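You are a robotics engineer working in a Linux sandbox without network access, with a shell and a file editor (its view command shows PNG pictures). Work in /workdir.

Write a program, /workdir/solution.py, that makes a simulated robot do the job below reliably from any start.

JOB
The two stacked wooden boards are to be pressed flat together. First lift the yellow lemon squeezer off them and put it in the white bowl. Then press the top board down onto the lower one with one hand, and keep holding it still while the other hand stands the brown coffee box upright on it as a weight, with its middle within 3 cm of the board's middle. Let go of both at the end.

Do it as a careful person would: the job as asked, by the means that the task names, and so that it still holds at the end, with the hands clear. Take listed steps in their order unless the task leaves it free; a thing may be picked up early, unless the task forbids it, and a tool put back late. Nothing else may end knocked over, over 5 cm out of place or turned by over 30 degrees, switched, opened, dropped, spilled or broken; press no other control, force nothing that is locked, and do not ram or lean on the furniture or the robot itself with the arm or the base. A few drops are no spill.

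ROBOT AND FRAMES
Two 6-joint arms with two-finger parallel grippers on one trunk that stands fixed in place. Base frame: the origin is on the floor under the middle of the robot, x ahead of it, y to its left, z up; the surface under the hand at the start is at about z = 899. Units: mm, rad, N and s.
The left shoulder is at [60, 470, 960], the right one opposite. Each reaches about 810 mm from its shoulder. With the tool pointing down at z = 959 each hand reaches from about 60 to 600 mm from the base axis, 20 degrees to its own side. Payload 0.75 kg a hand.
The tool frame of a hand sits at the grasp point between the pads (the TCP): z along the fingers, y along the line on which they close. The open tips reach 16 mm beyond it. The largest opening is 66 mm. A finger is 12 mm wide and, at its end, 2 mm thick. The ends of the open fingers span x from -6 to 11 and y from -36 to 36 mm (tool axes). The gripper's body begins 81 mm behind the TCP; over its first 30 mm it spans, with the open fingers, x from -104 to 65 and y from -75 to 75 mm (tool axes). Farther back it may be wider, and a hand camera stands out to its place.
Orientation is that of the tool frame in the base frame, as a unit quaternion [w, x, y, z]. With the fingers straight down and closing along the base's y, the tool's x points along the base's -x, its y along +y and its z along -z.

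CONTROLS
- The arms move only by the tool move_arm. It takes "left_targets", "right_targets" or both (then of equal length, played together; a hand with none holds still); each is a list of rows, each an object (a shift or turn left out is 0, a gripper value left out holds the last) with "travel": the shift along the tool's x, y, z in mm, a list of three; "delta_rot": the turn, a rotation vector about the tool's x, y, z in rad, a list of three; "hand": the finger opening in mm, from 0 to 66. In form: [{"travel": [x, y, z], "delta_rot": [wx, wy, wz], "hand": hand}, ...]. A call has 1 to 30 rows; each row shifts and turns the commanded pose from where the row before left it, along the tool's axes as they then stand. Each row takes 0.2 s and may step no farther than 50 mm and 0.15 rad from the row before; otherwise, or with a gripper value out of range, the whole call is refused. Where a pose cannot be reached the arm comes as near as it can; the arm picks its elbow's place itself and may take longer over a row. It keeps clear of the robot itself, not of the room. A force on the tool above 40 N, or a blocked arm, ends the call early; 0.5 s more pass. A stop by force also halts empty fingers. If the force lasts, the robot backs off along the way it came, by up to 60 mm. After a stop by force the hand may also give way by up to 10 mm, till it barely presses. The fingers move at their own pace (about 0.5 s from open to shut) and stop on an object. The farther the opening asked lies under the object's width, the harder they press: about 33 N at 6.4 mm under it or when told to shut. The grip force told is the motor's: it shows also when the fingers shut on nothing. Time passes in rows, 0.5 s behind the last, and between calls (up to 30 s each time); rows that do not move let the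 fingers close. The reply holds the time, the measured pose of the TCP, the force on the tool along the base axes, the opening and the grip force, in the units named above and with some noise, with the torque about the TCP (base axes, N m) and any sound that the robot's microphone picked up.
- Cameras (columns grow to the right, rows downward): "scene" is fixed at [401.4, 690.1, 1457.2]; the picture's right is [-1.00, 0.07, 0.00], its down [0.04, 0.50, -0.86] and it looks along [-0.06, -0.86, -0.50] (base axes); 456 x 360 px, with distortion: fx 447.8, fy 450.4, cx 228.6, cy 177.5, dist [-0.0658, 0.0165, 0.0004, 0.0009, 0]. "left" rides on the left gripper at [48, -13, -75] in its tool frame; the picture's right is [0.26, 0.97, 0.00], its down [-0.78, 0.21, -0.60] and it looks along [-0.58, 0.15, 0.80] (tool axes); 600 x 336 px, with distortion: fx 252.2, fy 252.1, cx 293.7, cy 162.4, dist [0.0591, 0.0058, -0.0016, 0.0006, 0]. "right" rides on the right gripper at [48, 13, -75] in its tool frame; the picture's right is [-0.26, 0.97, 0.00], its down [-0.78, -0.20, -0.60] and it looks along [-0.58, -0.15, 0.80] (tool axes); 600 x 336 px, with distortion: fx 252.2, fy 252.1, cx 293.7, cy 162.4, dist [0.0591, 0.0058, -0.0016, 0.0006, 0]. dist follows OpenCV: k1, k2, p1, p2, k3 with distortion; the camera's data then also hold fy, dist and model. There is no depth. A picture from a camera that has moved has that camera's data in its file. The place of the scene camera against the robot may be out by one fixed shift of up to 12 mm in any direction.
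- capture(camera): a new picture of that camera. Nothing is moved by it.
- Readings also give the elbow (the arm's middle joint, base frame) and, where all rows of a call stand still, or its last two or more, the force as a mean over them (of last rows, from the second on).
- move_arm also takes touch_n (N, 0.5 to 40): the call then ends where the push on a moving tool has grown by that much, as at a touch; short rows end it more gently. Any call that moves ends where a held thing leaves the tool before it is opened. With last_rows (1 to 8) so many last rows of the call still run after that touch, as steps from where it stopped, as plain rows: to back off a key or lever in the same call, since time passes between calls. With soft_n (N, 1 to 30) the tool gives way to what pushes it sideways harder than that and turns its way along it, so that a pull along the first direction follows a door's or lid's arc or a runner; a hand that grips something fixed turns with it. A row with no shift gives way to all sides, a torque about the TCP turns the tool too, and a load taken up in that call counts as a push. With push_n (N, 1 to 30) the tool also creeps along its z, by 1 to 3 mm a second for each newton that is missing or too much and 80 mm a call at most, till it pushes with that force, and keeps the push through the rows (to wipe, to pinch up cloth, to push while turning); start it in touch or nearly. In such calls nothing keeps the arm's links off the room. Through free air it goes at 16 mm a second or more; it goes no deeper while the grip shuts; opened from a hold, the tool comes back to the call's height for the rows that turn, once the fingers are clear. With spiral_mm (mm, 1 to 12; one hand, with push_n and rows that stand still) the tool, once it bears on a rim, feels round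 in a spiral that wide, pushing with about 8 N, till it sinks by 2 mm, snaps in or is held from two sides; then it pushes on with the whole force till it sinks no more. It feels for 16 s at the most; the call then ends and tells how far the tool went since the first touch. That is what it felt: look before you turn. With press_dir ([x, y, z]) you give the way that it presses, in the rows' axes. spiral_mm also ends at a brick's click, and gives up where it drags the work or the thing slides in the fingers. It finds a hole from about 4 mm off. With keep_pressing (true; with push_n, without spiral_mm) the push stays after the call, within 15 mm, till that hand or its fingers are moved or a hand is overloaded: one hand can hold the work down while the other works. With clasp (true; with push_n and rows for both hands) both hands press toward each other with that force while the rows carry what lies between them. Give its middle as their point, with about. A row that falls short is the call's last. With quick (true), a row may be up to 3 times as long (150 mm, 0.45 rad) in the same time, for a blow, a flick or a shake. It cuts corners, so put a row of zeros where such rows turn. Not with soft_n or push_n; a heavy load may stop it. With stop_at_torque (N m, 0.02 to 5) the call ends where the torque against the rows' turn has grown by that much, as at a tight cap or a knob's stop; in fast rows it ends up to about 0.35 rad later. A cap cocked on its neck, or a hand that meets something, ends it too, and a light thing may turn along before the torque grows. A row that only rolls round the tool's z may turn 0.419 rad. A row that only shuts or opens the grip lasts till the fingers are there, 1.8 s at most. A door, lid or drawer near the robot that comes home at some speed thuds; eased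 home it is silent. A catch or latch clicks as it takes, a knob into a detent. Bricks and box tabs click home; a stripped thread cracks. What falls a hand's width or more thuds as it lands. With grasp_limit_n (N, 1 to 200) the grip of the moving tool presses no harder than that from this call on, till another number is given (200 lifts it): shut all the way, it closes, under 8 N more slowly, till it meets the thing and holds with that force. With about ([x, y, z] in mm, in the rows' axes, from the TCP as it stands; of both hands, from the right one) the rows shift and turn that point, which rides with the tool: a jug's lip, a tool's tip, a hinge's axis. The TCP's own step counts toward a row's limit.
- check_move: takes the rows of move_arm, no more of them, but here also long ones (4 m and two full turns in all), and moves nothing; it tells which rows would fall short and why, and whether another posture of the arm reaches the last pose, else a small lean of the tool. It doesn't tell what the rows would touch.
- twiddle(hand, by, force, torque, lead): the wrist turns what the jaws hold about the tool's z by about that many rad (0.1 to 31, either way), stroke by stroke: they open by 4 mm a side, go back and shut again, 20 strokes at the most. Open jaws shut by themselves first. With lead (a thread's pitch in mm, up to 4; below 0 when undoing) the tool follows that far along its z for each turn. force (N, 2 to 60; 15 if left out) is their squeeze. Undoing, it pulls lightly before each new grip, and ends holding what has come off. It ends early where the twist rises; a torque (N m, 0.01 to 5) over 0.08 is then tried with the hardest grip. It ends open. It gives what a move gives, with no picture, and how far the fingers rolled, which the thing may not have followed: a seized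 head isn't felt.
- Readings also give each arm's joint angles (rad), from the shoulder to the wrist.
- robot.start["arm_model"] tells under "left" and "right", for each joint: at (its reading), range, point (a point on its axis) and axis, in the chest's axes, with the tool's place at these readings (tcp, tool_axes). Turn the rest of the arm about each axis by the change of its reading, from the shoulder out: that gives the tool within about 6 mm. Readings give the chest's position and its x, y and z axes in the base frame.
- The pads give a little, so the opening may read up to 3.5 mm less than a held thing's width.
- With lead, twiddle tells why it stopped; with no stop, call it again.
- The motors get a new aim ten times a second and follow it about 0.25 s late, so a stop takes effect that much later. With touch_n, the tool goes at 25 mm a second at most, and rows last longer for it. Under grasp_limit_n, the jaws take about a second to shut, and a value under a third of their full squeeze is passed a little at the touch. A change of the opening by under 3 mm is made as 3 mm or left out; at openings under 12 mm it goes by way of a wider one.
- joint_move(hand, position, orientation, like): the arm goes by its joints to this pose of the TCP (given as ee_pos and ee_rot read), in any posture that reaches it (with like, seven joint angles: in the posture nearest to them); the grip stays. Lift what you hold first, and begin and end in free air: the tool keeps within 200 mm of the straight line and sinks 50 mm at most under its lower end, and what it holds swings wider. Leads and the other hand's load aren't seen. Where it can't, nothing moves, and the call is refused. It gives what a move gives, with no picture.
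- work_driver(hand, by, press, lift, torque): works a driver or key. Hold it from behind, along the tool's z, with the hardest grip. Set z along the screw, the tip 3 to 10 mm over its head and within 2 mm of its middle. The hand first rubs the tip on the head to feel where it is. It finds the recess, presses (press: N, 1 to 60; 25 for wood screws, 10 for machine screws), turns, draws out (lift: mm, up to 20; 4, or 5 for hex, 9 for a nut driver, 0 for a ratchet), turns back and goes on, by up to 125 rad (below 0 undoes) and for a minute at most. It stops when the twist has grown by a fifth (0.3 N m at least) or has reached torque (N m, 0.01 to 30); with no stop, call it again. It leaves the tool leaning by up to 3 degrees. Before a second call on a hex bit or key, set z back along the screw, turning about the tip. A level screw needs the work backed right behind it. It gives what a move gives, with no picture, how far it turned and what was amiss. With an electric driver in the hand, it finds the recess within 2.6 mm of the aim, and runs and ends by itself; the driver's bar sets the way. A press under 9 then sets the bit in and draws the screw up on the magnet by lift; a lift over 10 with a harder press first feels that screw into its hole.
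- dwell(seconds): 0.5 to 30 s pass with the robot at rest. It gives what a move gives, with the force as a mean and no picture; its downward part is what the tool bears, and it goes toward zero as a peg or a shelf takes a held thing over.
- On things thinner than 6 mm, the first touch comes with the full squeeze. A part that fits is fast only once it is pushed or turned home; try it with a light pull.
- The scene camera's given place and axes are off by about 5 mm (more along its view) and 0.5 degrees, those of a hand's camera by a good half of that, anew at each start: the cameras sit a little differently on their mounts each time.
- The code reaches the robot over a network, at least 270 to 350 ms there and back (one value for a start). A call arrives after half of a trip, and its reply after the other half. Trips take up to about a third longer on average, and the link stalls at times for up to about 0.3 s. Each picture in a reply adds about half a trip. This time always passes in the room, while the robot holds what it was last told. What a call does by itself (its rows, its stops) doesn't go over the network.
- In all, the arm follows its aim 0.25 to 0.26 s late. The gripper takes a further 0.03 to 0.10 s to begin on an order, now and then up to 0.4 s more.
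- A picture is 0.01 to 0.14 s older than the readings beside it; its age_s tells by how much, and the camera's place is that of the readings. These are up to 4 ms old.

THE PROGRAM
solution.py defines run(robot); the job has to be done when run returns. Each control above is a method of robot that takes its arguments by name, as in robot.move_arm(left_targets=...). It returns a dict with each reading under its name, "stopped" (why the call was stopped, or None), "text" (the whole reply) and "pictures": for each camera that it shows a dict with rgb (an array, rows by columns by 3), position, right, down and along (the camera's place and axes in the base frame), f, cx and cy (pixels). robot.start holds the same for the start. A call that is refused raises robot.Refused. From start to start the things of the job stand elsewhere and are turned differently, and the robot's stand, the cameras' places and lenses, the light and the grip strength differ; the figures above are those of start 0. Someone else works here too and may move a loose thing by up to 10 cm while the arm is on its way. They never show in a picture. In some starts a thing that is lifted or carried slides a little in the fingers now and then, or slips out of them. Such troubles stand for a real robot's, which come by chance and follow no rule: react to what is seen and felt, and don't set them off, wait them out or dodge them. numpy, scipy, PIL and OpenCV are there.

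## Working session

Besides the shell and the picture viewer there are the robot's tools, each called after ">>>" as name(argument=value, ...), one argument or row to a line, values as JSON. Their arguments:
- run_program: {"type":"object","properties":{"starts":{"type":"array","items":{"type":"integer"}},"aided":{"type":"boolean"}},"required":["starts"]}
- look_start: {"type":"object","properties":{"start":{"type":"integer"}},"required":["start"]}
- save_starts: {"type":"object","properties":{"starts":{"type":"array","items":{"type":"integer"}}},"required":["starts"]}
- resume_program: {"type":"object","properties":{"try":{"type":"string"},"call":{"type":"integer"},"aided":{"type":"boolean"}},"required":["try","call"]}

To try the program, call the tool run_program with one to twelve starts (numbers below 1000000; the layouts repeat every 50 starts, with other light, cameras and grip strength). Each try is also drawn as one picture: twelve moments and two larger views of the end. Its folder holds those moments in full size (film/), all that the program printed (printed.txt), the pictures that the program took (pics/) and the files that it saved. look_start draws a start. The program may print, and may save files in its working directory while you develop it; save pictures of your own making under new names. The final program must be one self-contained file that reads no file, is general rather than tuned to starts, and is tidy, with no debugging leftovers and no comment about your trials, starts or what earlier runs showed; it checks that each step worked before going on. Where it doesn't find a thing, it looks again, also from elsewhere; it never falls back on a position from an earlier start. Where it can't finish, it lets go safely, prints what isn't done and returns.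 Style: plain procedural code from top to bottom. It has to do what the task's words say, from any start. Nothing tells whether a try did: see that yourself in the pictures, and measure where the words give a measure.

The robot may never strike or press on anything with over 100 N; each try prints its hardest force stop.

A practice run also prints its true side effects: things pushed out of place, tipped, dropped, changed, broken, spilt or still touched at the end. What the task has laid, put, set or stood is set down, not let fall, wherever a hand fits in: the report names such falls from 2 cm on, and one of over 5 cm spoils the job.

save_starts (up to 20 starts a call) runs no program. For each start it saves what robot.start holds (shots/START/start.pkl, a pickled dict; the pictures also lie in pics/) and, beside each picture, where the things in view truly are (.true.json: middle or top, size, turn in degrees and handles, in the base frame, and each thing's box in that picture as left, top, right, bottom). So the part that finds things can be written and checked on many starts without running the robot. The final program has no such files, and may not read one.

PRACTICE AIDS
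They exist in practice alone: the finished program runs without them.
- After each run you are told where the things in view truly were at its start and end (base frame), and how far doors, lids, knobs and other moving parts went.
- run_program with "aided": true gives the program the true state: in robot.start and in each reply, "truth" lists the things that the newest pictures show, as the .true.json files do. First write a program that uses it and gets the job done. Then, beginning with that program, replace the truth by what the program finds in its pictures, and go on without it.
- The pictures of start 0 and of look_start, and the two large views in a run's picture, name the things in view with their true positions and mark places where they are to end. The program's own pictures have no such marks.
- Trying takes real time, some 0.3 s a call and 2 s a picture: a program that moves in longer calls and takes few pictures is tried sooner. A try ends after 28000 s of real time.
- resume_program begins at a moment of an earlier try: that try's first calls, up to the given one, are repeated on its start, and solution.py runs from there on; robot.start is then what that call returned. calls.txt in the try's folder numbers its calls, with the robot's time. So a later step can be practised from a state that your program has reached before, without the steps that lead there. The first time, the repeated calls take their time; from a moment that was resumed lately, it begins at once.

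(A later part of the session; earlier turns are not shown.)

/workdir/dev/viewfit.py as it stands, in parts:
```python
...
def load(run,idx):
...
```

>>> run_program(
  starts=[90,140,70,71,82,84],
  aided=true,
)

```text
start 90: the program ran to its end; ended at 571 s after 425 calls; force stops 0; side effects: board was pushed out of place; lemon squeezer was dropped, not set down; lemon squeezer was let fall 8 cm into its place; picture: runs/034_start90/film.png
truly, at the start (base frame, mm): lemon squeezer middle [490.0, -50.0, 942.0], turned 90.0 degrees; cereal bowl middle [486.0, -249.0, 930.0], turned -88.0 degrees; wooden board middle [490.0, -50.0, 918.0], turned 180.0 degrees; ground coffee box middle [538.0, 160.0, 970.0], turned 90.0 degrees; wooden board middle [490.0, -50.0, 906.0], turned 180.0 degrees; kitchen timer dial middle [438.0, -380.0, 932.0], turned to 0.0 degrees (shut 0.0, open 327.0); kitchen timer middle [438.0, -380.0, 912.0], turned -90.0 degrees; bread roll middle [518.0, 280.0, 923.0]; egg middle [411.0, 460.0, 924.0], turned -121.0 degrees; red mug middle [700.0, -279.0, 946.0], turned -85.0 degrees
truly, at the end (base frame, mm): lemon squeezer middle [488.0, -117.0, 918.0], turned 131.0 degrees; cereal bowl middle [479.0, -236.0, 930.0], turned -108.0 degrees; wooden board middle [485.0, 52.0, 918.0], turned 178.0 degrees; ground coffee box middle [540.0, 173.0, 970.0], turned 88.0 degrees; kitchen timer dial middle [438.0, -380.0, 932.0], turned to 0.0 degrees (shut 0.0, open 327.0); kitchen timer middle [438.0, -380.0, 912.0], turned -90.0 degrees; egg middle [411.0, 460.0, 924.0], turned -121.0 degrees; small egg tray middle [408.0, 480.0, 911.0], turned -90.0 degrees; egg middle [412.0, 507.0, 924.0], turned -154.0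 degrees; bread roll middle [518.0, 280.0, 923.0]; red mug middle [700.0, -279.0, 946.0], turned -85.0 degrees; dishwasher start button middle [340.0, 400.0, 771.0], slid to -0.0 (shut 0.0, open 2.0); wooden board middle [488.0, 46.0, 906.0], turned 177.0 degrees; sandwich press plate middle [651.0, -600.0, 993.0], turned to -0.0 degrees (shut 0.0, open 100.0)
truly, parts that move: kitchen timer dial turns from 0 (shut) to 327 (open) degrees: 0 at the start, 0 to 0 on the way, 0 at the end; dishwasher start button slides from 0 (shut) to 2 (open) mm: -0 at the start, -0 to -0 on the way, -0 at the end; sandwich press plate turns from 0 (shut) to 100 (open) degrees: -0 at the start, -0 to -0 on the way, -0 at the end; cloth drawer slides from 0 (shut) to 408 (open) mm: -0 at the start, -0 to -0 on the way, -0 at the end; mini oven temperature dial turns from 0 (shut) to 270 (open) degrees: 0 at the start, 0 to 0 on the way, 0 at the end; mini oven timer dial turns from 0 (shut) to 270 (open) degrees: -0 at the start, -0 to -0 on the way, -0 at the end; sandwich press switch turns from -7 (shut) to 7 (open) degrees: -7 at the start, -7 to -7 on the way, -7 at the end; dishwasher tablet drawer slides from 0 (shut) to 408 (open) mm: 0 at the start, 0 to 0 on the way, 0 at the end
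Not done: put the lemon squeezer in the bowl
Not done: press the top board down
Not done: stand the coffee box on the middle of the board

start 140: the program ran to its end; ended at 505 s after 365 calls; force stops 0; side effects: lemon squeezer tipped; board was pushed out of place; lemon squeezer was dropped, not set down; lemon squeezer was let fall 6 cm into its place; picture: runs/034_start140/film.png
truly, at the start (base frame, mm): lemon squeezer middle [490.0, -50.0, 942.0], turned 90.0 degrees; cereal bowl middle [486.0, -249.0, 930.0], turned -88.0 degrees; wooden board middle [490.0, -50.0, 918.0], turned 180.0 degrees; ground coffee box middle [538.0, 160.0, 970.0], turned 90.0 degrees; wooden board middle [490.0, -50.0, 906.0], turned 180.0 degrees; kitchen timer dial middle [438.0, -380.0, 932.0], turned to 0.0 degrees (shut 0.0, open 327.0); bread roll middle [518.0, 280.0, 923.0]; kitchen timer middle [438.0, -380.0, 912.0], turned -90.0 degrees; egg middle [411.0, 460.0, 924.0], turned -121.0 degrees
truly, at the end (base frame, mm): lemon squeezer middle [486.0, -155.0, 938.0], turned -142.0 degrees; cereal bowl middle [479.0, -257.0, 930.0], turned -88.0 degrees; wooden board middle [523.0, 50.0, 918.0], turned -176.0 degrees; ground coffee box middle [537.0, 173.0, 970.0], turned 94.0 degrees; kitchen timer dial middle [438.0, -380.0, 932.0], turned to 0.0 degrees (shut 0.0, open 327.0); kitchen timer middle [438.0, -380.0, 912.0], turned -90.0 degrees; egg middle [411.0, 460.0, 924.0], turned -121.0 degrees; small egg tray middle [408.0, 480.0, 911.0], turned -90.0 degrees; egg middle [412.0, 507.0, 924.0], turned -154.0 degrees; bread roll middle [518.0, 280.0, 923.0]; red mug middle [700.0, -279.0, 946.0], turned -85.0 degrees; mini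 oven timer dial middle [501.0, 568.0, 994.0], turned to -0.0 degrees (shut 0.0, open 270.0); dishwasher start button middle [340.0, 400.0, 771.0], slid to -0.0 (shut 0.0, open 2.0); wooden board middle [515.0, 41.0, 906.0], turned 173.0 degrees; sandwich press plate middle [651.0, -600.0, 993.0], turned to -0.0 degrees (shut 0.0, open 100.0)
truly, parts that move: kitchen timer dial turns from 0 (shut) to 327 (open) degrees: 0 at the start, 0 to 0 on the way, 0 at the end; mini oven timer dial turns from 0 (shut) to 270 (open) degrees: -0 at the start, -0 to -0 on the way, -0 at the end; dishwasher start button slides from 0 (shut) to 2 (open) mm: -0 at the start, -0 to -0 on the way, -0 at the end; sandwich press plate turns from 0 (shut) to 100 (open) degrees: -0 at the start, -0 to -0 on the way, -0 at the end; cloth drawer slides from 0 (shut) to 408 (open) mm: -0 at the start, -0 to -0 on the way, -0 at the end
Not done: put the lemon squeezer in the bowl
Not done: press the top board down
Not done: stand the coffee box on the middle of the board

start 70: the program ran to its end; ended at 402 s after 271 calls; force stops 0; side effects: board was pushed out of place; lemon squeezer was dropped, not set down; lemon squeezer was let fall 8 cm into its place; picture: runs/034_start70/film.png
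truly, at the start (base frame, mm): lemon squeezer middle [440.0, 0.0, 942.0], turned 90.0 degrees; cereal bowl middle [471.0, -183.0, 930.0], turned 73.0 degrees; wooden board middle [440.0, 0.0, 918.0], turned 180.0 degrees; ground coffee box middle [322.0, 177.0, 970.0], turned 90.0 degrees; wooden board middle [440.0, 0.0, 906.0], turned 180.0 degrees; kitchen timer dial middle [388.0, -330.0, 932.0], turned to 0.0 degrees (shut 0.0, open 327.0); kitchen timer middle [388.0, -330.0, 912.0], turned -90.0 degrees; bread roll middle [468.0, 330.0, 923.0]; red mug middle [650.0, -229.0, 946.0], turned -85.0 degrees
truly, at the end (base frame, mm): lemon squeezer middle [463.0, -85.0, 918.0], turned -116.0 degrees; cereal bowl middle [471.0, -184.0, 930.0], turned 73.0 degrees; wooden board middle [416.0, 82.0, 918.0], turned -172.0 degrees; ground coffee box middle [317.0, 192.0, 970.0], turned 97.0 degrees; kitchen timer dial middle [388.0, -330.0, 932.0], turned to 0.0 degrees (shut 0.0, open 327.0); kitchen timer middle [388.0, -330.0, 912.0], turned -90.0 degrees; egg middle [361.0, 510.0, 924.0], turned -121.0 degrees; red mug middle [650.0, -229.0, 946.0], turned -85.0 degrees; bread roll middle [468.0, 330.0, 923.0]; small egg tray middle [358.0, 530.0, 911.0], turned -90.0 degrees; egg middle [362.0, 557.0, 924.0], turned -154.0 degrees; wooden board middle [417.0, 80.0, 906.0], turned -172.0 degrees; dishwasher start button middle [290.0, 450.0, 771.0], slid to -0.0 (shut 0.0, open 2.0); sandwich press plate middle [601.0, -550.0, 993.0], turned to -0.0 degrees (shut 0.0, open 100.0); sandwich press middle [624.0, -550.0, 934.0], turned -90.0 degrees
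truly, parts that move: kitchen timer dial turns from 0 (shut) to 327 (open) degrees: 0 at the start, 0 to 0 on the way, 0 at the end; dishwasher start button slides from 0 (shut) to 2 (open) mm: -0 at the start, -0 to -0 on the way, -0 at the end; sandwich press plate turns from 0 (shut) to 100 (open) degrees: -0 at the start, -0 to -0 on the way, -0 at the end; cloth drawer slides from 0 (shut) to 408 (open) mm: -0 at the start, -0 to -0 on the way, -0 at the end; mini oven timer dial turns from 0 (shut) to 270 (open) degrees: -0 at the start, -0 to -0 on the way, -0 at the end
Not done: put the lemon squeezer in the bowl
Not done: press the top board down
Not done: stand the coffee box on the middle of the board

start 71: the program ran to its end; ended at 145 s after 100 calls; force stops 0; side effects: lemon squeezer was let fall 4 cm into its place; picture: runs/034_start71/film.png
truly, at the start (base frame, mm): lemon squeezer middle [490.0, 50.0, 942.0], turned 90.0 degrees; cereal bowl middle [493.0, -128.0, 930.0], turned 170.0 degrees; wooden board middle [490.0, 50.0, 918.0], turned 180.0 degrees; ground coffee box middle [361.0, 285.0, 970.0], turned 90.0 degrees; kitchen timer dial middle [438.0, -280.0, 932.0], turned to 0.0 degrees (shut 0.0, open 327.0); wooden board middle [490.0, 50.0, 906.0], turned 180.0 degrees; kitchen timer middle [438.0, -280.0, 912.0], turned -90.0 degrees; bread roll middle [518.0, 380.0, 923.0]; egg middle [411.0, 560.0, 924.0], turned -121.0 degrees
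truly, at the end (base frame, mm): lemon squeezer middle [509.0, -27.0, 957.0], turned 92.0 degrees; cereal bowl middle [493.0, -128.0, 930.0], turned 170.0 degrees; wooden board middle [490.0, 50.0, 918.0], turned -180.0 degrees; ground coffee box middle [361.0, 285.0, 970.0], turned 90.0 degrees; wooden board middle [490.0, 50.0, 906.0], turned -180.0 degrees; kitchen timer dial middle [438.0, -280.0, 932.0], turned to 0.0 degrees (shut 0.0, open 327.0); kitchen timer middle [438.0, -280.0, 912.0], turned -90.0 degrees; red mug middle [700.0, -179.0, 946.0], turned -85.0 degrees; bread roll middle [518.0, 380.0, 923.0]; egg middle [411.0, 560.0, 924.0], turned -121.0 degrees; small egg tray middle [408.0, 580.0, 911.0], turned -90.0 degrees; egg middle [412.0, 607.0, 924.0], turned -154.0 degrees; dishwasher start button middle [340.0, 500.0, 771.0], slid to -0.0 (shut 0.0, open 2.0)
truly, parts that move: kitchen timer dial turns from 0 (shut) to 327 (open) degrees: 0 at the start, 0 to 0 on the way, 0 at the end; dishwasher start button slides from 0 (shut) to 2 (open) mm: -0 at the start, -0 to -0 on the way, -0 at the end; sandwich press plate turns from 0 (shut) to 100 (open) degrees: -0 at the start, -0 to -0 on the way, -0 at the end; cloth drawer slides from 0 (shut) to 408 (open) mm: -0 at the start, -0 to -0 on the way, -0 at the end; mini oven temperature dial turns from 0 (shut) to 270 (open) degrees: 0 at the start, 0 to 0 on the way, 0 at the end
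Not done: put the lemon squeezer in the bowl
Not done: press the top board down
Not done: stand the coffee box on the middle of the board

start 82: the program ran to its end; ended at 528 s after 386 calls; force stops 0; side effects: lemon squeezer tipped; board was pushed out of place; lemon squeezer was dropped, not set down; lemon squeezer was let fall 7 cm into its place; picture: runs/034_start82/film.png
truly, at the start (base frame, mm): lemon squeezer middle [440.0, -100.0, 942.0], turned 90.0 degrees; cereal bowl middle [493.0, -285.0, 930.0], turned 171.0 degrees; wooden board middle [440.0, -100.0, 918.0], turned 180.0 degrees; ground coffee box middle [464.0, 116.0, 970.0], turned 90.0 degrees; mini oven temperature dial middle [451.0, 518.0, 1092.0], turned to 0.0 degrees (shut 0.0, open 270.0); mini oven timer dial middle [451.0, 518.0, 994.0], turned to -0.0 degrees (shut 0.0, open 270.0); egg middle [362.0, 457.0, 924.0], turned -154.0 degrees; egg middle [361.0, 410.0, 924.0], turned -121.0 degrees; small egg tray middle [358.0, 430.0, 911.0], turned -90.0 degrees; wooden board middle [440.0, -100.0, 906.0], turned 180.0 degrees; mini oven door middle [465.0, 739.0, 1043.0], turned to -0.0 degrees (shut 0.0, open 88.0); kitchen timer dial middle [388.0, -430.0, 932.0], turned to 0.0 degrees (shut 0.0, open 327.0); bread roll middle [468.0, 230.0, 923.0]; kitchen timer middle [388.0, -430.0, 912.0], turned -90.0 degrees; red mug middle [650.0, -329.0, 946.0], turned -85.0 degrees
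truly, at the end (base frame, mm): lemon squeezer middle [472.0, -170.0, 917.0], turned 165.0 degrees; cereal bowl middle [501.0, -290.0, 930.0], turned 178.0 degrees; wooden board middle [417.0, -18.0, 918.0], turned -169.0 degrees; ground coffee box middle [464.0, 120.0, 970.0], turned 92.0 degrees; kitchen timer middle [388.0, -430.0, 912.0], turned -90.0 degrees; egg middle [361.0, 410.0, 924.0], turned -121.0 degrees; mini oven temperature dial middle [451.0, 518.0, 1092.0], turned to 0.0 degrees (shut 0.0, open 270.0); egg middle [362.0, 457.0, 924.0], turned -154.0 degrees; small egg tray middle [358.0, 430.0, 911.0], turned -90.0 degrees; red mug middle [650.0, -329.0, 946.0], turned -85.0 degrees; mini oven timer dial middle [451.0, 518.0, 994.0], turned to -0.0 degrees (shut 0.0, open 270.0); bread roll middle [468.0, 230.0, 923.0]; wooden board middle [426.0, -41.0, 906.0], turned -172.0 degrees; sandwich press plate middle [601.0, -650.0, 993.0], turned to -0.0 degrees (shut 0.0, open 100.0); sandwich press middle [624.0, -650.0, 934.0], turned -90.0 degrees
truly, parts that move: mini oven temperature dial turns from 0 (shut) to 270 (open) degrees: 0 at the start, 0 to 0 on the way, 0 at the end; mini oven timer dial turns from 0 (shut) to 270 (open) degrees: -0 at the start, -0 to -0 on the way, -0 at the end; mini oven door turns from 0 (shut) to 88 (open) degrees: -0 at the start, -0 to -0 on the way, -0 at the end; kitchen timer dial turns from 0 (shut) to 327 (open) degrees: 0 at the start, 0 to 0 on the way, 0 at the end; sandwich press plate turns from 0 (shut) to 100 (open) degrees: -0 at the start, -0 to -0 on the way, -0 at the end; cloth drawer slides from 0 (shut) to 408 (open) mm: -0 at the start, -0 to -0 on the way, -0 at the end
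Not done: put the lemon squeezer in the bowl
Not done: press the top board down
Not done: stand the coffee box on the middle of the board

start 84: the program ran to its end; ended at 502 s after 341 calls; force stops 0; side effects: lemon squeezer tipped; board was pushed out of place; picture: runs/034_start84/film.png
truly, at the start (base frame, mm): lemon squeezer middle [490.0, -50.0, 942.0], turned 90.0 degrees; cereal bowl middle [510.0, -250.0, 930.0], turned 90.0 degrees; wooden board middle [490.0, -50.0, 918.0], turned 180.0 degrees; ground coffee box middle [531.0, 151.0, 970.0], turned 90.0 degrees; kitchen timer dial middle [438.0, -380.0, 932.0], turned to 0.0 degrees (shut 0.0, open 327.0); kitchen timer middle [438.0, -380.0, 912.0], turned -90.0 degrees; wooden board middle [490.0, -50.0, 906.0], turned 180.0 degrees; bread roll middle [518.0, 280.0, 923.0]; egg middle [411.0, 460.0, 924.0], turned -121.0 degrees; red mug middle [700.0, -279.0, 946.0], turned -85.0 degrees
truly, at the end (base frame, mm): lemon squeezer middle [509.0, -118.0, 917.0], turned -41.0 degrees; cereal bowl middle [510.0, -251.0, 930.0], turned 90.0 degrees; wooden board middle [507.0, 61.0, 918.0], turned -177.0 degrees; ground coffee box middle [533.0, 185.0, 970.0], turned 93.0 degrees; kitchen timer dial middle [438.0, -380.0, 932.0], turned to 0.0 degrees (shut 0.0, open 327.0); kitchen timer middle [438.0, -380.0, 912.0], turned -90.0 degrees; egg middle [411.0, 460.0, 924.0], turned -121.0 degrees; small egg tray middle [408.0, 480.0, 911.0], turned -90.0 degrees; egg middle [412.0, 507.0, 924.0], turned -154.0 degrees; red mug middle [700.0, -279.0, 946.0], turned -85.0 degrees; mini oven temperature dial middle [501.0, 568.0, 1092.0], turned to -0.0 degrees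 (shut 0.0, open 270.0); bread roll middle [518.0, 280.0, 923.0]; mini oven timer dial middle [501.0, 568.0, 994.0], turned to -0.0 degrees (shut 0.0, open 270.0); dishwasher start button middle [340.0, 400.0, 771.0], slid to -0.0 (shut 0.0, open 2.0); sandwich press plate middle [651.0, -600.0, 993.0], turned to -0.0 degrees (shut 0.0, open 100.0); wooden board middle [507.0, 60.0, 906.0], turned -177.0 degrees
truly, parts that move: kitchen timer dial turns from 0 (shut) to 327 (open) degrees: 0 at the start, 0 to 0 on the way, 0 at the end; mini oven temperature dial turns from 0 (shut) to 270 (open) degrees: -0 at the start, -0 to -0 on the way, -0 at the end; mini oven timer dial turns from 0 (shut) to 270 (open) degrees: -0 at the start, -0 to -0 on the way, -0 at the end; dishwasher start button slides from 0 (shut) to 2 (open) mm: -0 at the start, -0 to -0 on the way, -0 at the end; sandwich press plate turns from 0 (shut) to 100 (open) degrees: -0 at the start, -0 to -0 on the way, -0 at the end; cloth drawer slides from 0 (shut) to 408 (open) mm: -0 at the start, -0 to -0 on the way, -0 at the end
Not done: put the lemon squeezer in the bowl
Not done: press the top board down
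Not done: stand the coffee box on the middle of the board
```

```bash
cd /workdir && for s in 90 140 70 71 82 84; do echo == $s; grep -n "TRUE" runs/034_start$s/trace.txt; done; echo; grep -n "draw_onto" runs/034_start90/trace.txt | head -40
```

```text
== 90
38:     TRUE drop D=70 lemon [516, -160, 939] t72 cereal[486, -249, 930] t0 wooden[490, -50, 918] t0
107:     TRUE drawn True lemon [508, -159, 939] t72 cereal[486, -250, 930] t0 wooden[489, -36, 918] t0
175:     TRUE drawn True lemon [504, -161, 939] t77 cereal[485, -250, 930] t0 wooden[488, -3, 918] t0
245:     TRUE drawn True lemon [477, -75, 918] t0 cereal[485, -251, 930] t0 wooden[485, 52, 918] t0
270:     TRUE drop D=69 lemon [500, -151, 938] t59 cereal[485, -251, 930] t0 wooden[485, 52, 918] t0
340:     TRUE drawn True lemon [487, -149, 938] t60 cereal[485, -251, 930] t0 wooden[485, 52, 918] t0
406:     TRUE drawn True lemon [495, -151, 938] t60 cereal[485, -251, 930] t0 wooden[485, 52, 918] t0
472:     TRUE drawn True lemon [485, -149, 938] t60 cereal[485, -251, 930] t0 wooden[485, 52, 918] t0
539:     TRUE drawn True lemon [502, -142, 918] t0 cereal[485, -251, 930] t0 wooden[485, 52, 918] t0
575:     TRUE drop D=113 lemon [488, -117, 918] t0 cereal[479, -236, 930] t0 wooden[485, 52, 918] t0
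== 140
34:     TRUE drop D=80 lemon [472, -150, 938] t62 cereal[486, -249, 930] t0 wooden[490, -50, 918] t0
106:     TRUE drawn True lemon [467, -153, 938] t63 cereal[486, -249, 930] t0 wooden[503, -15, 918] t0
174:     TRUE drawn True lemon [429, -173, 918] t0 cereal[486, -249, 930] t0 wooden[525, 44, 918] t0
205:     TRUE drawn True lemon [496, -81, 918] t0 cereal[486, -249, 930] t0 wooden[524, 47, 918] t0
230:     TRUE drop D=83 lemon [558, -185, 939] t70 cereal[486, -250, 930] t0 wooden[524, 47, 918] t0
300:     TRUE drawn True lemon [556, -166, 918] t0 cereal[485, -252, 930] t0 wooden[523, 48, 918] t0
353:     TRUE drop D=96 lemon [491, -158, 939] t62 cereal[479, -256, 930] t0 wooden[523, 48, 918] t0
420:     TRUE drawn True lemon [482, -154, 938] t58 cereal[479, -256, 930] t0 wooden[523, 49, 918] t0
486:     TRUE drawn True lemon [486, -155, 938] t58 cereal[479, -257, 930] t0 wooden[523, 50, 918] t0
== 70
34:     TRUE drop D=74 lemon [455, -92, 961] t48 cereal[471, -183, 930] t0 wooden[440, 0, 918] t0
108:     TRUE drawn True lemon [416, -107, 918] t0 cereal[471, -184, 930] t0 wooden[416, 48, 918] t0
138:     TRUE drawn True lemon [436, -41, 918] t0 cereal[471, -184, 930] t0 wooden[416, 79, 918] t0
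160:     TRUE drop D=92 lemon [463, -85, 918] t0 cereal[471, -184, 930] t0 wooden[416, 79, 918] t0
188:     TRUE drawn True lemon [463, -85, 918] t0 cereal[471, -184, 930] t0 wooden[416, 79, 918] t0
214:     TRUE drawn True lemon [463, -85, 918] t0 cereal[471, -184, 930] t0 wooden[416, 82, 918] t0
240:     TRUE drawn True lemon [463, -85, 918] t0 cereal[471, -184, 930] t0 wooden[416, 82, 918] t0
265:     TRUE drawn True lemon [463, -85, 918] t0 cereal[471, -184, 930] t0 wooden[416, 82, 918] t0
290:     TRUE drawn True lemon [463, -85, 918] t0 cereal[471, -184, 930] t0 wooden[416, 82, 918] t0
314:     TRUE drawn True lemon [463, -85, 918] t0 cereal[471, -184, 930] t0 wooden[416, 82, 918] t0
== 71
62:     TRUE drop D=106 lemon [487, -10, 942] t0 cereal[493, -128, 930] t0 wooden[490, 50, 918] t0
85:     TRUE drop D=77 lemon [509, -27, 957] t33 cereal[493, -128, 930] t0 wooden[490, 50, 918] t0
140:     TRUE drawn False lemon [509, -27, 957] t33 cereal[493, -128, 930] t0 wooden[490, 50, 918] t0
== 82
35:     TRUE drop D=105 lemon [462, -215, 932] t120 cereal[493, -285, 930] t0 wooden[440, -100, 918] t0
105:     TRUE drawn True lemon [454, -219, 930] t123 cereal[495, -288, 930] t0 wooden[437, -86, 918] t0
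170:     TRUE drawn True lemon [354, -221, 918] t0 cereal[495, -288, 930] t0 wooden[437, -82, 918] t0
200:     TRUE drop D=71 lemon [467, -194, 938] t64 cereal[495, -288, 930] t0 wooden[437, -82, 918] t0
269:     TRUE drawn True lemon [409, -221, 918] t0 cereal[499, -288, 930] t0 wooden[417, -34, 918] t0
299:     TRUE drop D=72 lemon [472, -168, 917] t148 cereal[501, -290, 930] t0 wooden[417, -34, 918] t0
370:     TRUE drawn True lemon [481, -172, 917] t148 cereal[501, -290, 930] t0 wooden[417, -33, 918] t0
436:     TRUE drawn True lemon [482, -169, 917] t148 cereal[501, -290, 930] t0 wooden[417, -32, 918] t0
502:     TRUE drawn True lemon [472, -170, 917] t148 cereal[501, -290, 930] t0 wooden[417, -18, 918] t0
== 84
48:     TRUE drop D=73 lemon [496, -154, 939] t72 cereal[510, -250, 930] t0 wooden[490, -50, 918] t0
119:     TRUE drawn True lemon [474, -154, 936] t45 cereal[510, -251, 930] t0 wooden[494, 0, 918] t0
187:     TRUE drawn True lemon [501, -58, 918] t0 cereal[510, -251, 930] t0 wooden[507, 61, 918] t0
210:     TRUE drop D=52 lemon [510, -251, 925] t0 cereal[510, -251, 930] t0 wooden[507, 61, 918] t0
236:     TRUE drop D=72 lemon [486, -64, 917] t148 cereal[510, -251, 930] t0 wooden[507, 61, 918] t0
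304:     TRUE drawn True lemon [479, -91, 917] t148 cereal[510, -251, 930] t0 wooden[507, 61, 918] t0
371:     TRUE drawn True lemon [481, -112, 917] t148 cereal[510, -251, 930] t0 wooden[507, 61, 918] t0
438:     TRUE drawn True lemon [509, -118, 917] t148 cereal[510, -251, 930] t0 wooden[507, 61, 918] t0

89:51   mv r t68 draw_onto_board:569<draw_onto_board:843 [441, -201, 1110] F[-17, -13, -14] w65.9   
90:52 cap right draw_onto_board:572<draw_onto_board:843 squeezer[516, -160, 939] t72 box[538, 160, 970] t0
91:53   mv r t71 draw_onto_board:578<draw_onto_board:843 [510, -148, 1062] F[-21, -13, -10] w65.9   
92:54 cap right draw_onto_board:572<draw_onto_board:843 squeezer[516, -160, 939] t72 box[538, 160, 970] t0
93:55   mv r t73 draw_onto_board:578<draw_onto_board:843 [516, -150, 1011] F[18, 13, 6] w65.9   
94:56   mv r t74 draw_onto_board:578<draw_onto_board:843 [513, -153, 1018] F[22, 15, 7] w65.9   
95:57 cap right draw_onto_board:572<draw_onto_board:843 squeezer[516, -160, 939] t72 box[538, 160, 970] t0
96:58   mv r t75 draw_onto_board:578<draw_onto_board:843 [518, -156, 1003] F[18, 12, 5] w65.9   
97:59 cap right draw_onto_board:572<draw_onto_board:843 squeezer[516, -160, 939] t72 box[538, 160, 970] t0
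98:60   mv r t77 draw_onto_board:578<draw_onto_board:843 [518, -157, 989] F[13, 9, 5] w65.9   
99:61   mv r t78 draw_onto_board:579<draw_onto_board:843 [518, -158, 988] F[6, 4, 0] w0.0   
100:62   mv r t81 draw_onto_board:582<draw_onto_board:843 [518, -158, 977] F[10, 5, 6] w0.0 push  
101:63   mv r t83 draw_onto_board:582<draw_onto_board:843 [520, -156, 974] F[10, 7, 9] w0.0 push  
102:64   mv r t86 draw_onto_board:582<draw_onto_board:843 [520, -156, 973] F[12, 8, 9] w0.0 push  
103:65   mv r t90 draw_onto_board:583<draw_onto_board:843 [500, -57, 945] F[-14, -18, 7] w0.0 push  
104:66   mv r t93 rise:438<draw_onto_board:585 [494, -50, 1022] F[-23, -22, -11] w0.0   
105:67   mv r t94 rise:438<draw_onto_board:585 [500, -54, 1028] F[-14, -11, -10] w0.0   
106:68   mv r t96 draw_onto_board:586<draw_onto_board:843 [501, -53, 1028] F[19, 17, 9] w65.7   
156:98   mv r t136 draw_onto_board:569<draw_onto_board:843 [434, -202, 1109] F[-16, -12, -13] w65.7   
157:99 cap right draw_onto_board:572<draw_onto_board:843 squeezer[508, -159, 939] t72 box[538, 160, 970] t0
158:100   mv r t138 draw_onto_board:578<draw_onto_board:843 [500, -145, 1062] F[-20, -13, -10] w65.7   
159:101 cap right draw_onto_board:572<draw_onto_board:843 squeezer[508, -159, 939] t72 box[538, 160, 970] t0
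160:102   mv r t140 draw_onto_board:578<draw_onto_board:843 [507, -150, 1006] F[22, 15, 6] w65.7   
161:103   mv r t141 draw_onto_board:578<draw_onto_board:843 [503, -154, 1022] F[18, 10, 2] w65.7   
162:104 cap right draw_onto_board:572<draw_onto_board:843 squeezer[508, -159, 939] t72 box[538, 160, 970] t0
163:105   mv r t143 draw_onto_board:578<draw_onto_board:843 [505, -153, 1007] F[12, 9, 7] w65.7   
164:106   mv r t144 draw_onto_board:578<draw_onto_board:843 [507, -156, 1006] F[7, 5, 6] w65.7   
165:107 cap right draw_onto_board:572<draw_onto_board:843 squeezer[508, -159, 939] t72 box[538, 160, 970] t0
166:108   mv r t146 draw_onto_board:578<draw_onto_board:843 [510, -156, 988] F[3, 3, 6] w65.7   
167:109   mv r t147 draw_onto_board:579<draw_onto_board:843 [510, -156, 987] F[-2, -1, 5] w0.0   
168:110   mv r t150 draw_onto_board:582<draw_onto_board:843 [511, -156, 974] F[5, 4, 10] w0.0 push  
169:111   mv r t152 draw_onto_board:582<draw_onto_board:843 [511, -156, 974] F[4, 3, 8] w0.0 push  
170:112   mv r t154 draw_onto_board:582<draw_onto_board:843 [512, -156, 974] F[2, 1, 8] w0.0 push  
171:113   mv r t159 draw_onto_board:583<draw_onto_board:843 [500, -55, 945] F[-15, -19, 7] w0.0 push  
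172:114   mv r t162 rise:438<draw_onto_board:585 [495, -49, 1019] F[-23, -23, -12] w0.0   
173:115   mv r t163 rise:438<draw_onto_board:585 [500, -52, 1027] F[-2, 0, -4] w0.0   
174:116   mv r t165 draw_onto_board:586<draw_onto_board:843 [501, -52, 1029] F[20, 18, 10] w65.9   
224:146   mv r t202 draw_onto_board:569<draw_onto_board:843 [430, -207, 1109] F[-16, -11, -12] w65.9   
225:147 cap right draw_onto_board:572<draw_onto_board:843 squeezer[504, -161, 939] t77 box[538, 160, 970] t0
226:148   mv r t205 draw_onto_board:578<draw_onto_board:843 [496, -151, 1062] F[-19, -12, -9] w65.9   
```

```bash
cd /workdir && cat dev/sheet.py | head -30; ls runs/034_start90 runs/034_start90/pics | head -30; sed -n 30,62p runs/034_start90/trace.txt
```

```text
import sys,glob,os
from PIL import Image,ImageDraw
out=sys.argv[1];rows=[]
ims=[]
for d in sys.argv[2:]:
    for f in sorted(glob.glob(d+'/pics/*.png')):
        if os.path.basename(f).startswith('000'): continue
        im=Image.open(f).convert('RGB')
        if 'scene' not in f: im=im.rotate(180)
        im=im.resize((300,168));ImageDraw.Draw(im).text((3,155),d.split('_')[-1]+' '+os.path.basename(f)[:-4],fill=(0,255,0));ims.append(im)
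n=6;S=Image.new('RGB',(300*n,168*((len(ims)+n-1)//n)))
for i,im in enumerate(ims): S.paste(im,(300*(i%n),168*(i//n)))
S.save(out)
runs/034_start90:
calls.txt
film
film.png
fits.pkl
log.pkl
pics
printed.txt
solution.py
trace.txt

runs/034_start90/pics:
000_left.json
000_left.png
000_right.json
000_right.png
000_scene.json
000_scene.png
004_right.json
004_right.png
006_right.json
006_right.png
010_right.json
010_right.png
012_right.json
012_right.png
016_right.json
016_right.png
018_right.json
018_right.png
13     follow squeezer at [489 -54 924] yaw 12 lean [4.4 3.1] seen 0.81 score 0.82 shift [ 0.7 -0.8  1.3] err [-1 -4  0]
14   mv r t22 close_in:496<take_squeezer:513 [488, -55, 952] F[-19, -17, -1] w52.1   
     PEEK before grip [([491.0, -49.0, 942.0], 90.0, 0)]
15   mv r t24 take_squeezer:514<put_squeezer_in_bowl:605 [490, -55, 951] F[-12, -10, 0] w36.3   
16   mv r t26 rise:438<lower_into_bowl:837 [490, -55, 1017] F[-22, -22, -11] w36.3   
17   mv r t28 lower_into_bowl:838<put_squeezer_in_bowl:605 [490, -175, 996] F[18, 13, 4] w36.3   
18   mv r t29 lower_into_bowl:838<put_squeezer_in_bowl:605 [487, -180, 1011] F[18, 12, 4] w36.3   
19   mv r t30 lower_into_bowl:839<put_squeezer_in_bowl:605 [487, -181, 1011] F[15, 10, 3] w44.3   
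     TRUE drop D=70 lemon [516, -160, 939] t72 cereal[486, -249, 930] t0 wooden[490, -50, 918] t0
20   mv r t32 rise:438<put_squeezer_in_bowl:605 [485, -183, 1035] F[0, -2, -9] w44.3   
21   mv r t33 put_squeezer_in_bowl:605 [485, -183, 1036] F[4, 2, -3] w65.9   
22   mv r t36 seek:467<put_squeezer_in_bowl:608 [389, -279, 1129] F[11, 8, 6] w65.9   
23 cap right seek:468<put_squeezer_in_bowl:608 squeezer[516, -160, 939] t72 box[538, 160, 970] t0
23     find bowl at [ 471 -248  899] yaw 20 lean [4.1 0. ] seen 0.93 score 0.92 err [-15   1  -1]
24   mv r t38 seek:467<put_squeezer_in_bowl:602 [399, -222, 1114] F[-12, -11, -11] w65.9   
25 cap right seek:468<put_squeezer_in_bowl:602 squeezer[516, -160, 939] t72 box[538, 160, 970] t0
25     find squeezer None
26 cap scene seek:471<put_squeezer_in_bowl:602 squeezer[516, -160, 939] t72 box[538, 160, 970] t0
26     find squeezer at [ 523 -167  912] yaw -10 lean [-0. -0.] seen 1.00 score 0.67 err [ 7 -7 31]
27   mv r t40 seek:467<put_squeezer_in_bowl:602 [440, -202, 1108] F[-17, -12, -13] w65.9   
28 cap right seek:468<put_squeezer_in_bowl:602 squeezer[516, -160, 939] t72 box[538, 160, 970] t0
28     find squeezer None
29 cap scene seek:471<put_squeezer_in_bowl:602 squeezer[516, -160, 939] t72 box[538, 160, 970] t0
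29     find squeezer at [ 523 -166  912] yaw 15 lean [-0. -0.] seen 1.00 score 0.70 err [ 7 -6 31]
30   mv r t44 seek:467<put_squeezer_in_bowl:602 [491, -205, 1099] F[-19, -12, -12] w65.9   
31 cap right seek:468<put_squeezer_in_bowl:602 squeezer[516, -160, 939] t72 box[538, 160, 970] t0
31     find squeezer None
32 cap scene seek:471<put_squeezer_in_bowl:602 squeezer[516, -160, 939] t72 box[538, 160, 970] t0
32     find squeezer at [ 523 -168  912] yaw 33 lean [ 0. -0.] seen 1.00 score 0.71 err [ 7 -8 31]
33   mv r t47 seek:467<put_squeezer_in_bowl:602 [442, -147, 1103] F[-18, -16, -14] w65.9   
34 cap right seek:468<put_squeezer_in_bowl:602 squeezer[516, -160, 939] t72 box[538, 160, 970] t0
34     find squeezer None
35 cap scene seek:471<put_squeezer_in_bowl:602 squeezer[516, -160, 939] t72 box[538, 160, 970] t0
```

```bash
cd /workdir && grep -H "left the tool" runs/0[0-3][0-9]_*/trace.txt | grep "mv r" | cut -c1-170
```

```text
runs/008_start0/trace.txt:15   mv r t25 rise:353<lower_into_bowl:428 [439, 53, 1014] F[-4, -6, -3] w9.5  STOP stopped in row 8 (right hand): the held thing left the tool;
runs/008_start1/trace.txt:14   mv r t26 lower_into_bowl:434<put_squeezer_in_bowl:465 [478, -97, 1000] F[2, 3, 2] w9.9  STOP stopped in row 6 (right hand): the held thing 
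runs/008_start3/trace.txt:15   mv r t27 rise:353<lower_into_bowl:428 [490, 54, 1019] F[-13, -16, -8] w10.8  STOP stopped in row 8 (right hand): the held thing left the to
runs/010_start6/trace.txt:13   mv r t23 rise:365<lower_into_bowl:444 [440, -2, 1009] F[10, 14, 7] w9.9  STOP stopped in row 7 (right hand): the held thing left the tool; 
runs/011_start52/trace.txt:14   mv r t25 rise:387<lower_into_bowl:467 [440, 54, 1018] F[-2, -4, -1] w0.0  STOP stopped in row 8 (right hand): the held thing left the tool
runs/013_start100/trace.txt:40   mv r t52 take_squeezer:456<put_squeezer_in_bowl:502 [478, 65, 947] F[6, 6, -1] w0.0  STOP stopped in row 1 (right hand): the held thing l
runs/013_start111/trace.txt:38   mv r t57 lower_into_bowl:473<put_squeezer_in_bowl:504 [413, -164, 1023] F[-8, -6, -6] w0.0  STOP stopped in row 9 (right hand): the held 
runs/013_start111/trace.txt:60   mv r t86 rise:387<lower_into_bowl:467 [418, -177, 1002] F[3, 2, 3] w0.8  STOP stopped in row 9 (right hand): the held thing left the tool
runs/013_start111/trace.txt:113   mv r t149 seek:418<lower_into_bowl:480 [295, 157, 1089] F[2, 7, 2] w0.0  STOP stopped in row 4 (right hand): the held thing left the too
runs/013_start111/trace.txt:152   mv r t206 seek:418<lower_into_bowl:480 [248, 25, 1093] F[-3, -8, -6] w0.0  STOP stopped in row 4 (right hand): the held thing left the t
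runs/018_start256/trace.txt:14   mv r t27 rise:419<lower_into_bowl:502 [442, -1, 1002] F[11, 14, 7] w5.1  STOP stopped in row 7 (right hand): the held thing left the tool
runs/018_start256/trace.txt:30   mv r t55 lower_into_bowl:503<put_squeezer_in_bowl:545 [449, -180, 1004] F[1, 0, 1] w0.0  STOP stopped in row 13 (right hand): the held th
runs/018_start3/trace.txt:18   mv r t36 lower_into_bowl:512<put_squeezer_in_bowl:545 [475, -119, 971] F[0, -1, -2] w13.3  STOP stopped in row 7 (right hand): the held thi
runs/019_start152/trace.txt:22   mv r t41 rise:419<lower_into_bowl:502 [476, 18, 1025] F[-17, -19, -9] w0.0  STOP stopped in row 8 (right hand): the held thing left the t
runs/031_start120/trace.txt:15   mv r t30 lower_into_bowl:509<put_squeezer_in_bowl:560 [459, -181, 1003] F[-2, -2, -1] w17.5  STOP stopped in row 8 (right hand): the held
runs/031_start71/trace.txt:13   mv r t28 rise:423<lower_into_bowl:508 [487, 56, 1021] F[-13, -15, -7] w16.0  STOP stopped in row 8 (right hand): the held thing left the t
runs/034_start82/trace.txt:110   mv r t160 draw_onto_board:583<draw_onto_board:843 [449, -172, 975] F[8, 7, 3] w0.0 push STOP stopped in row 9 (right hand): the held thin
```

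```bash
cd /workdir && python3 - <<'E'
from PIL import Image,ImageDraw
import glob,re
ims=[]
for s,n in ((90,None),(140,None),(70,None),(71,None),(82,None),(84,None)):
    t=open(f'runs/034_start{s}/trace.txt').read().split('\n')
    k=[i for i,l in enumerate(t) if 'TRUE drop' in l][1 if s==71 else 0]
    import pickle
    L=pickle.load(open(f'runs/034_start{s}/log.pkl','rb'))
    caps=[int(l.split()[0]) for l in t[k:] if ' cap right' in l][:2]
    sc=[int(l.split()[0]) for l in t[k:] if ' cap scene' in l][:1]
    row=[Image.fromarray(L[c][1]['pictures']['right']['rgb']).rotate(180) for c in caps]
    for im in row: ImageDraw.Draw(im).text((3,320),t[k][10:70],fill=(0,255,0))
    ims+=row
S=Image.new('RGB',(600*3,336*4))
for i,im in enumerate(ims): S.paste(im,(600*(i%3),336*(i//3)))
S.save('dev/t.png')
E
```

```text
(no output)
```

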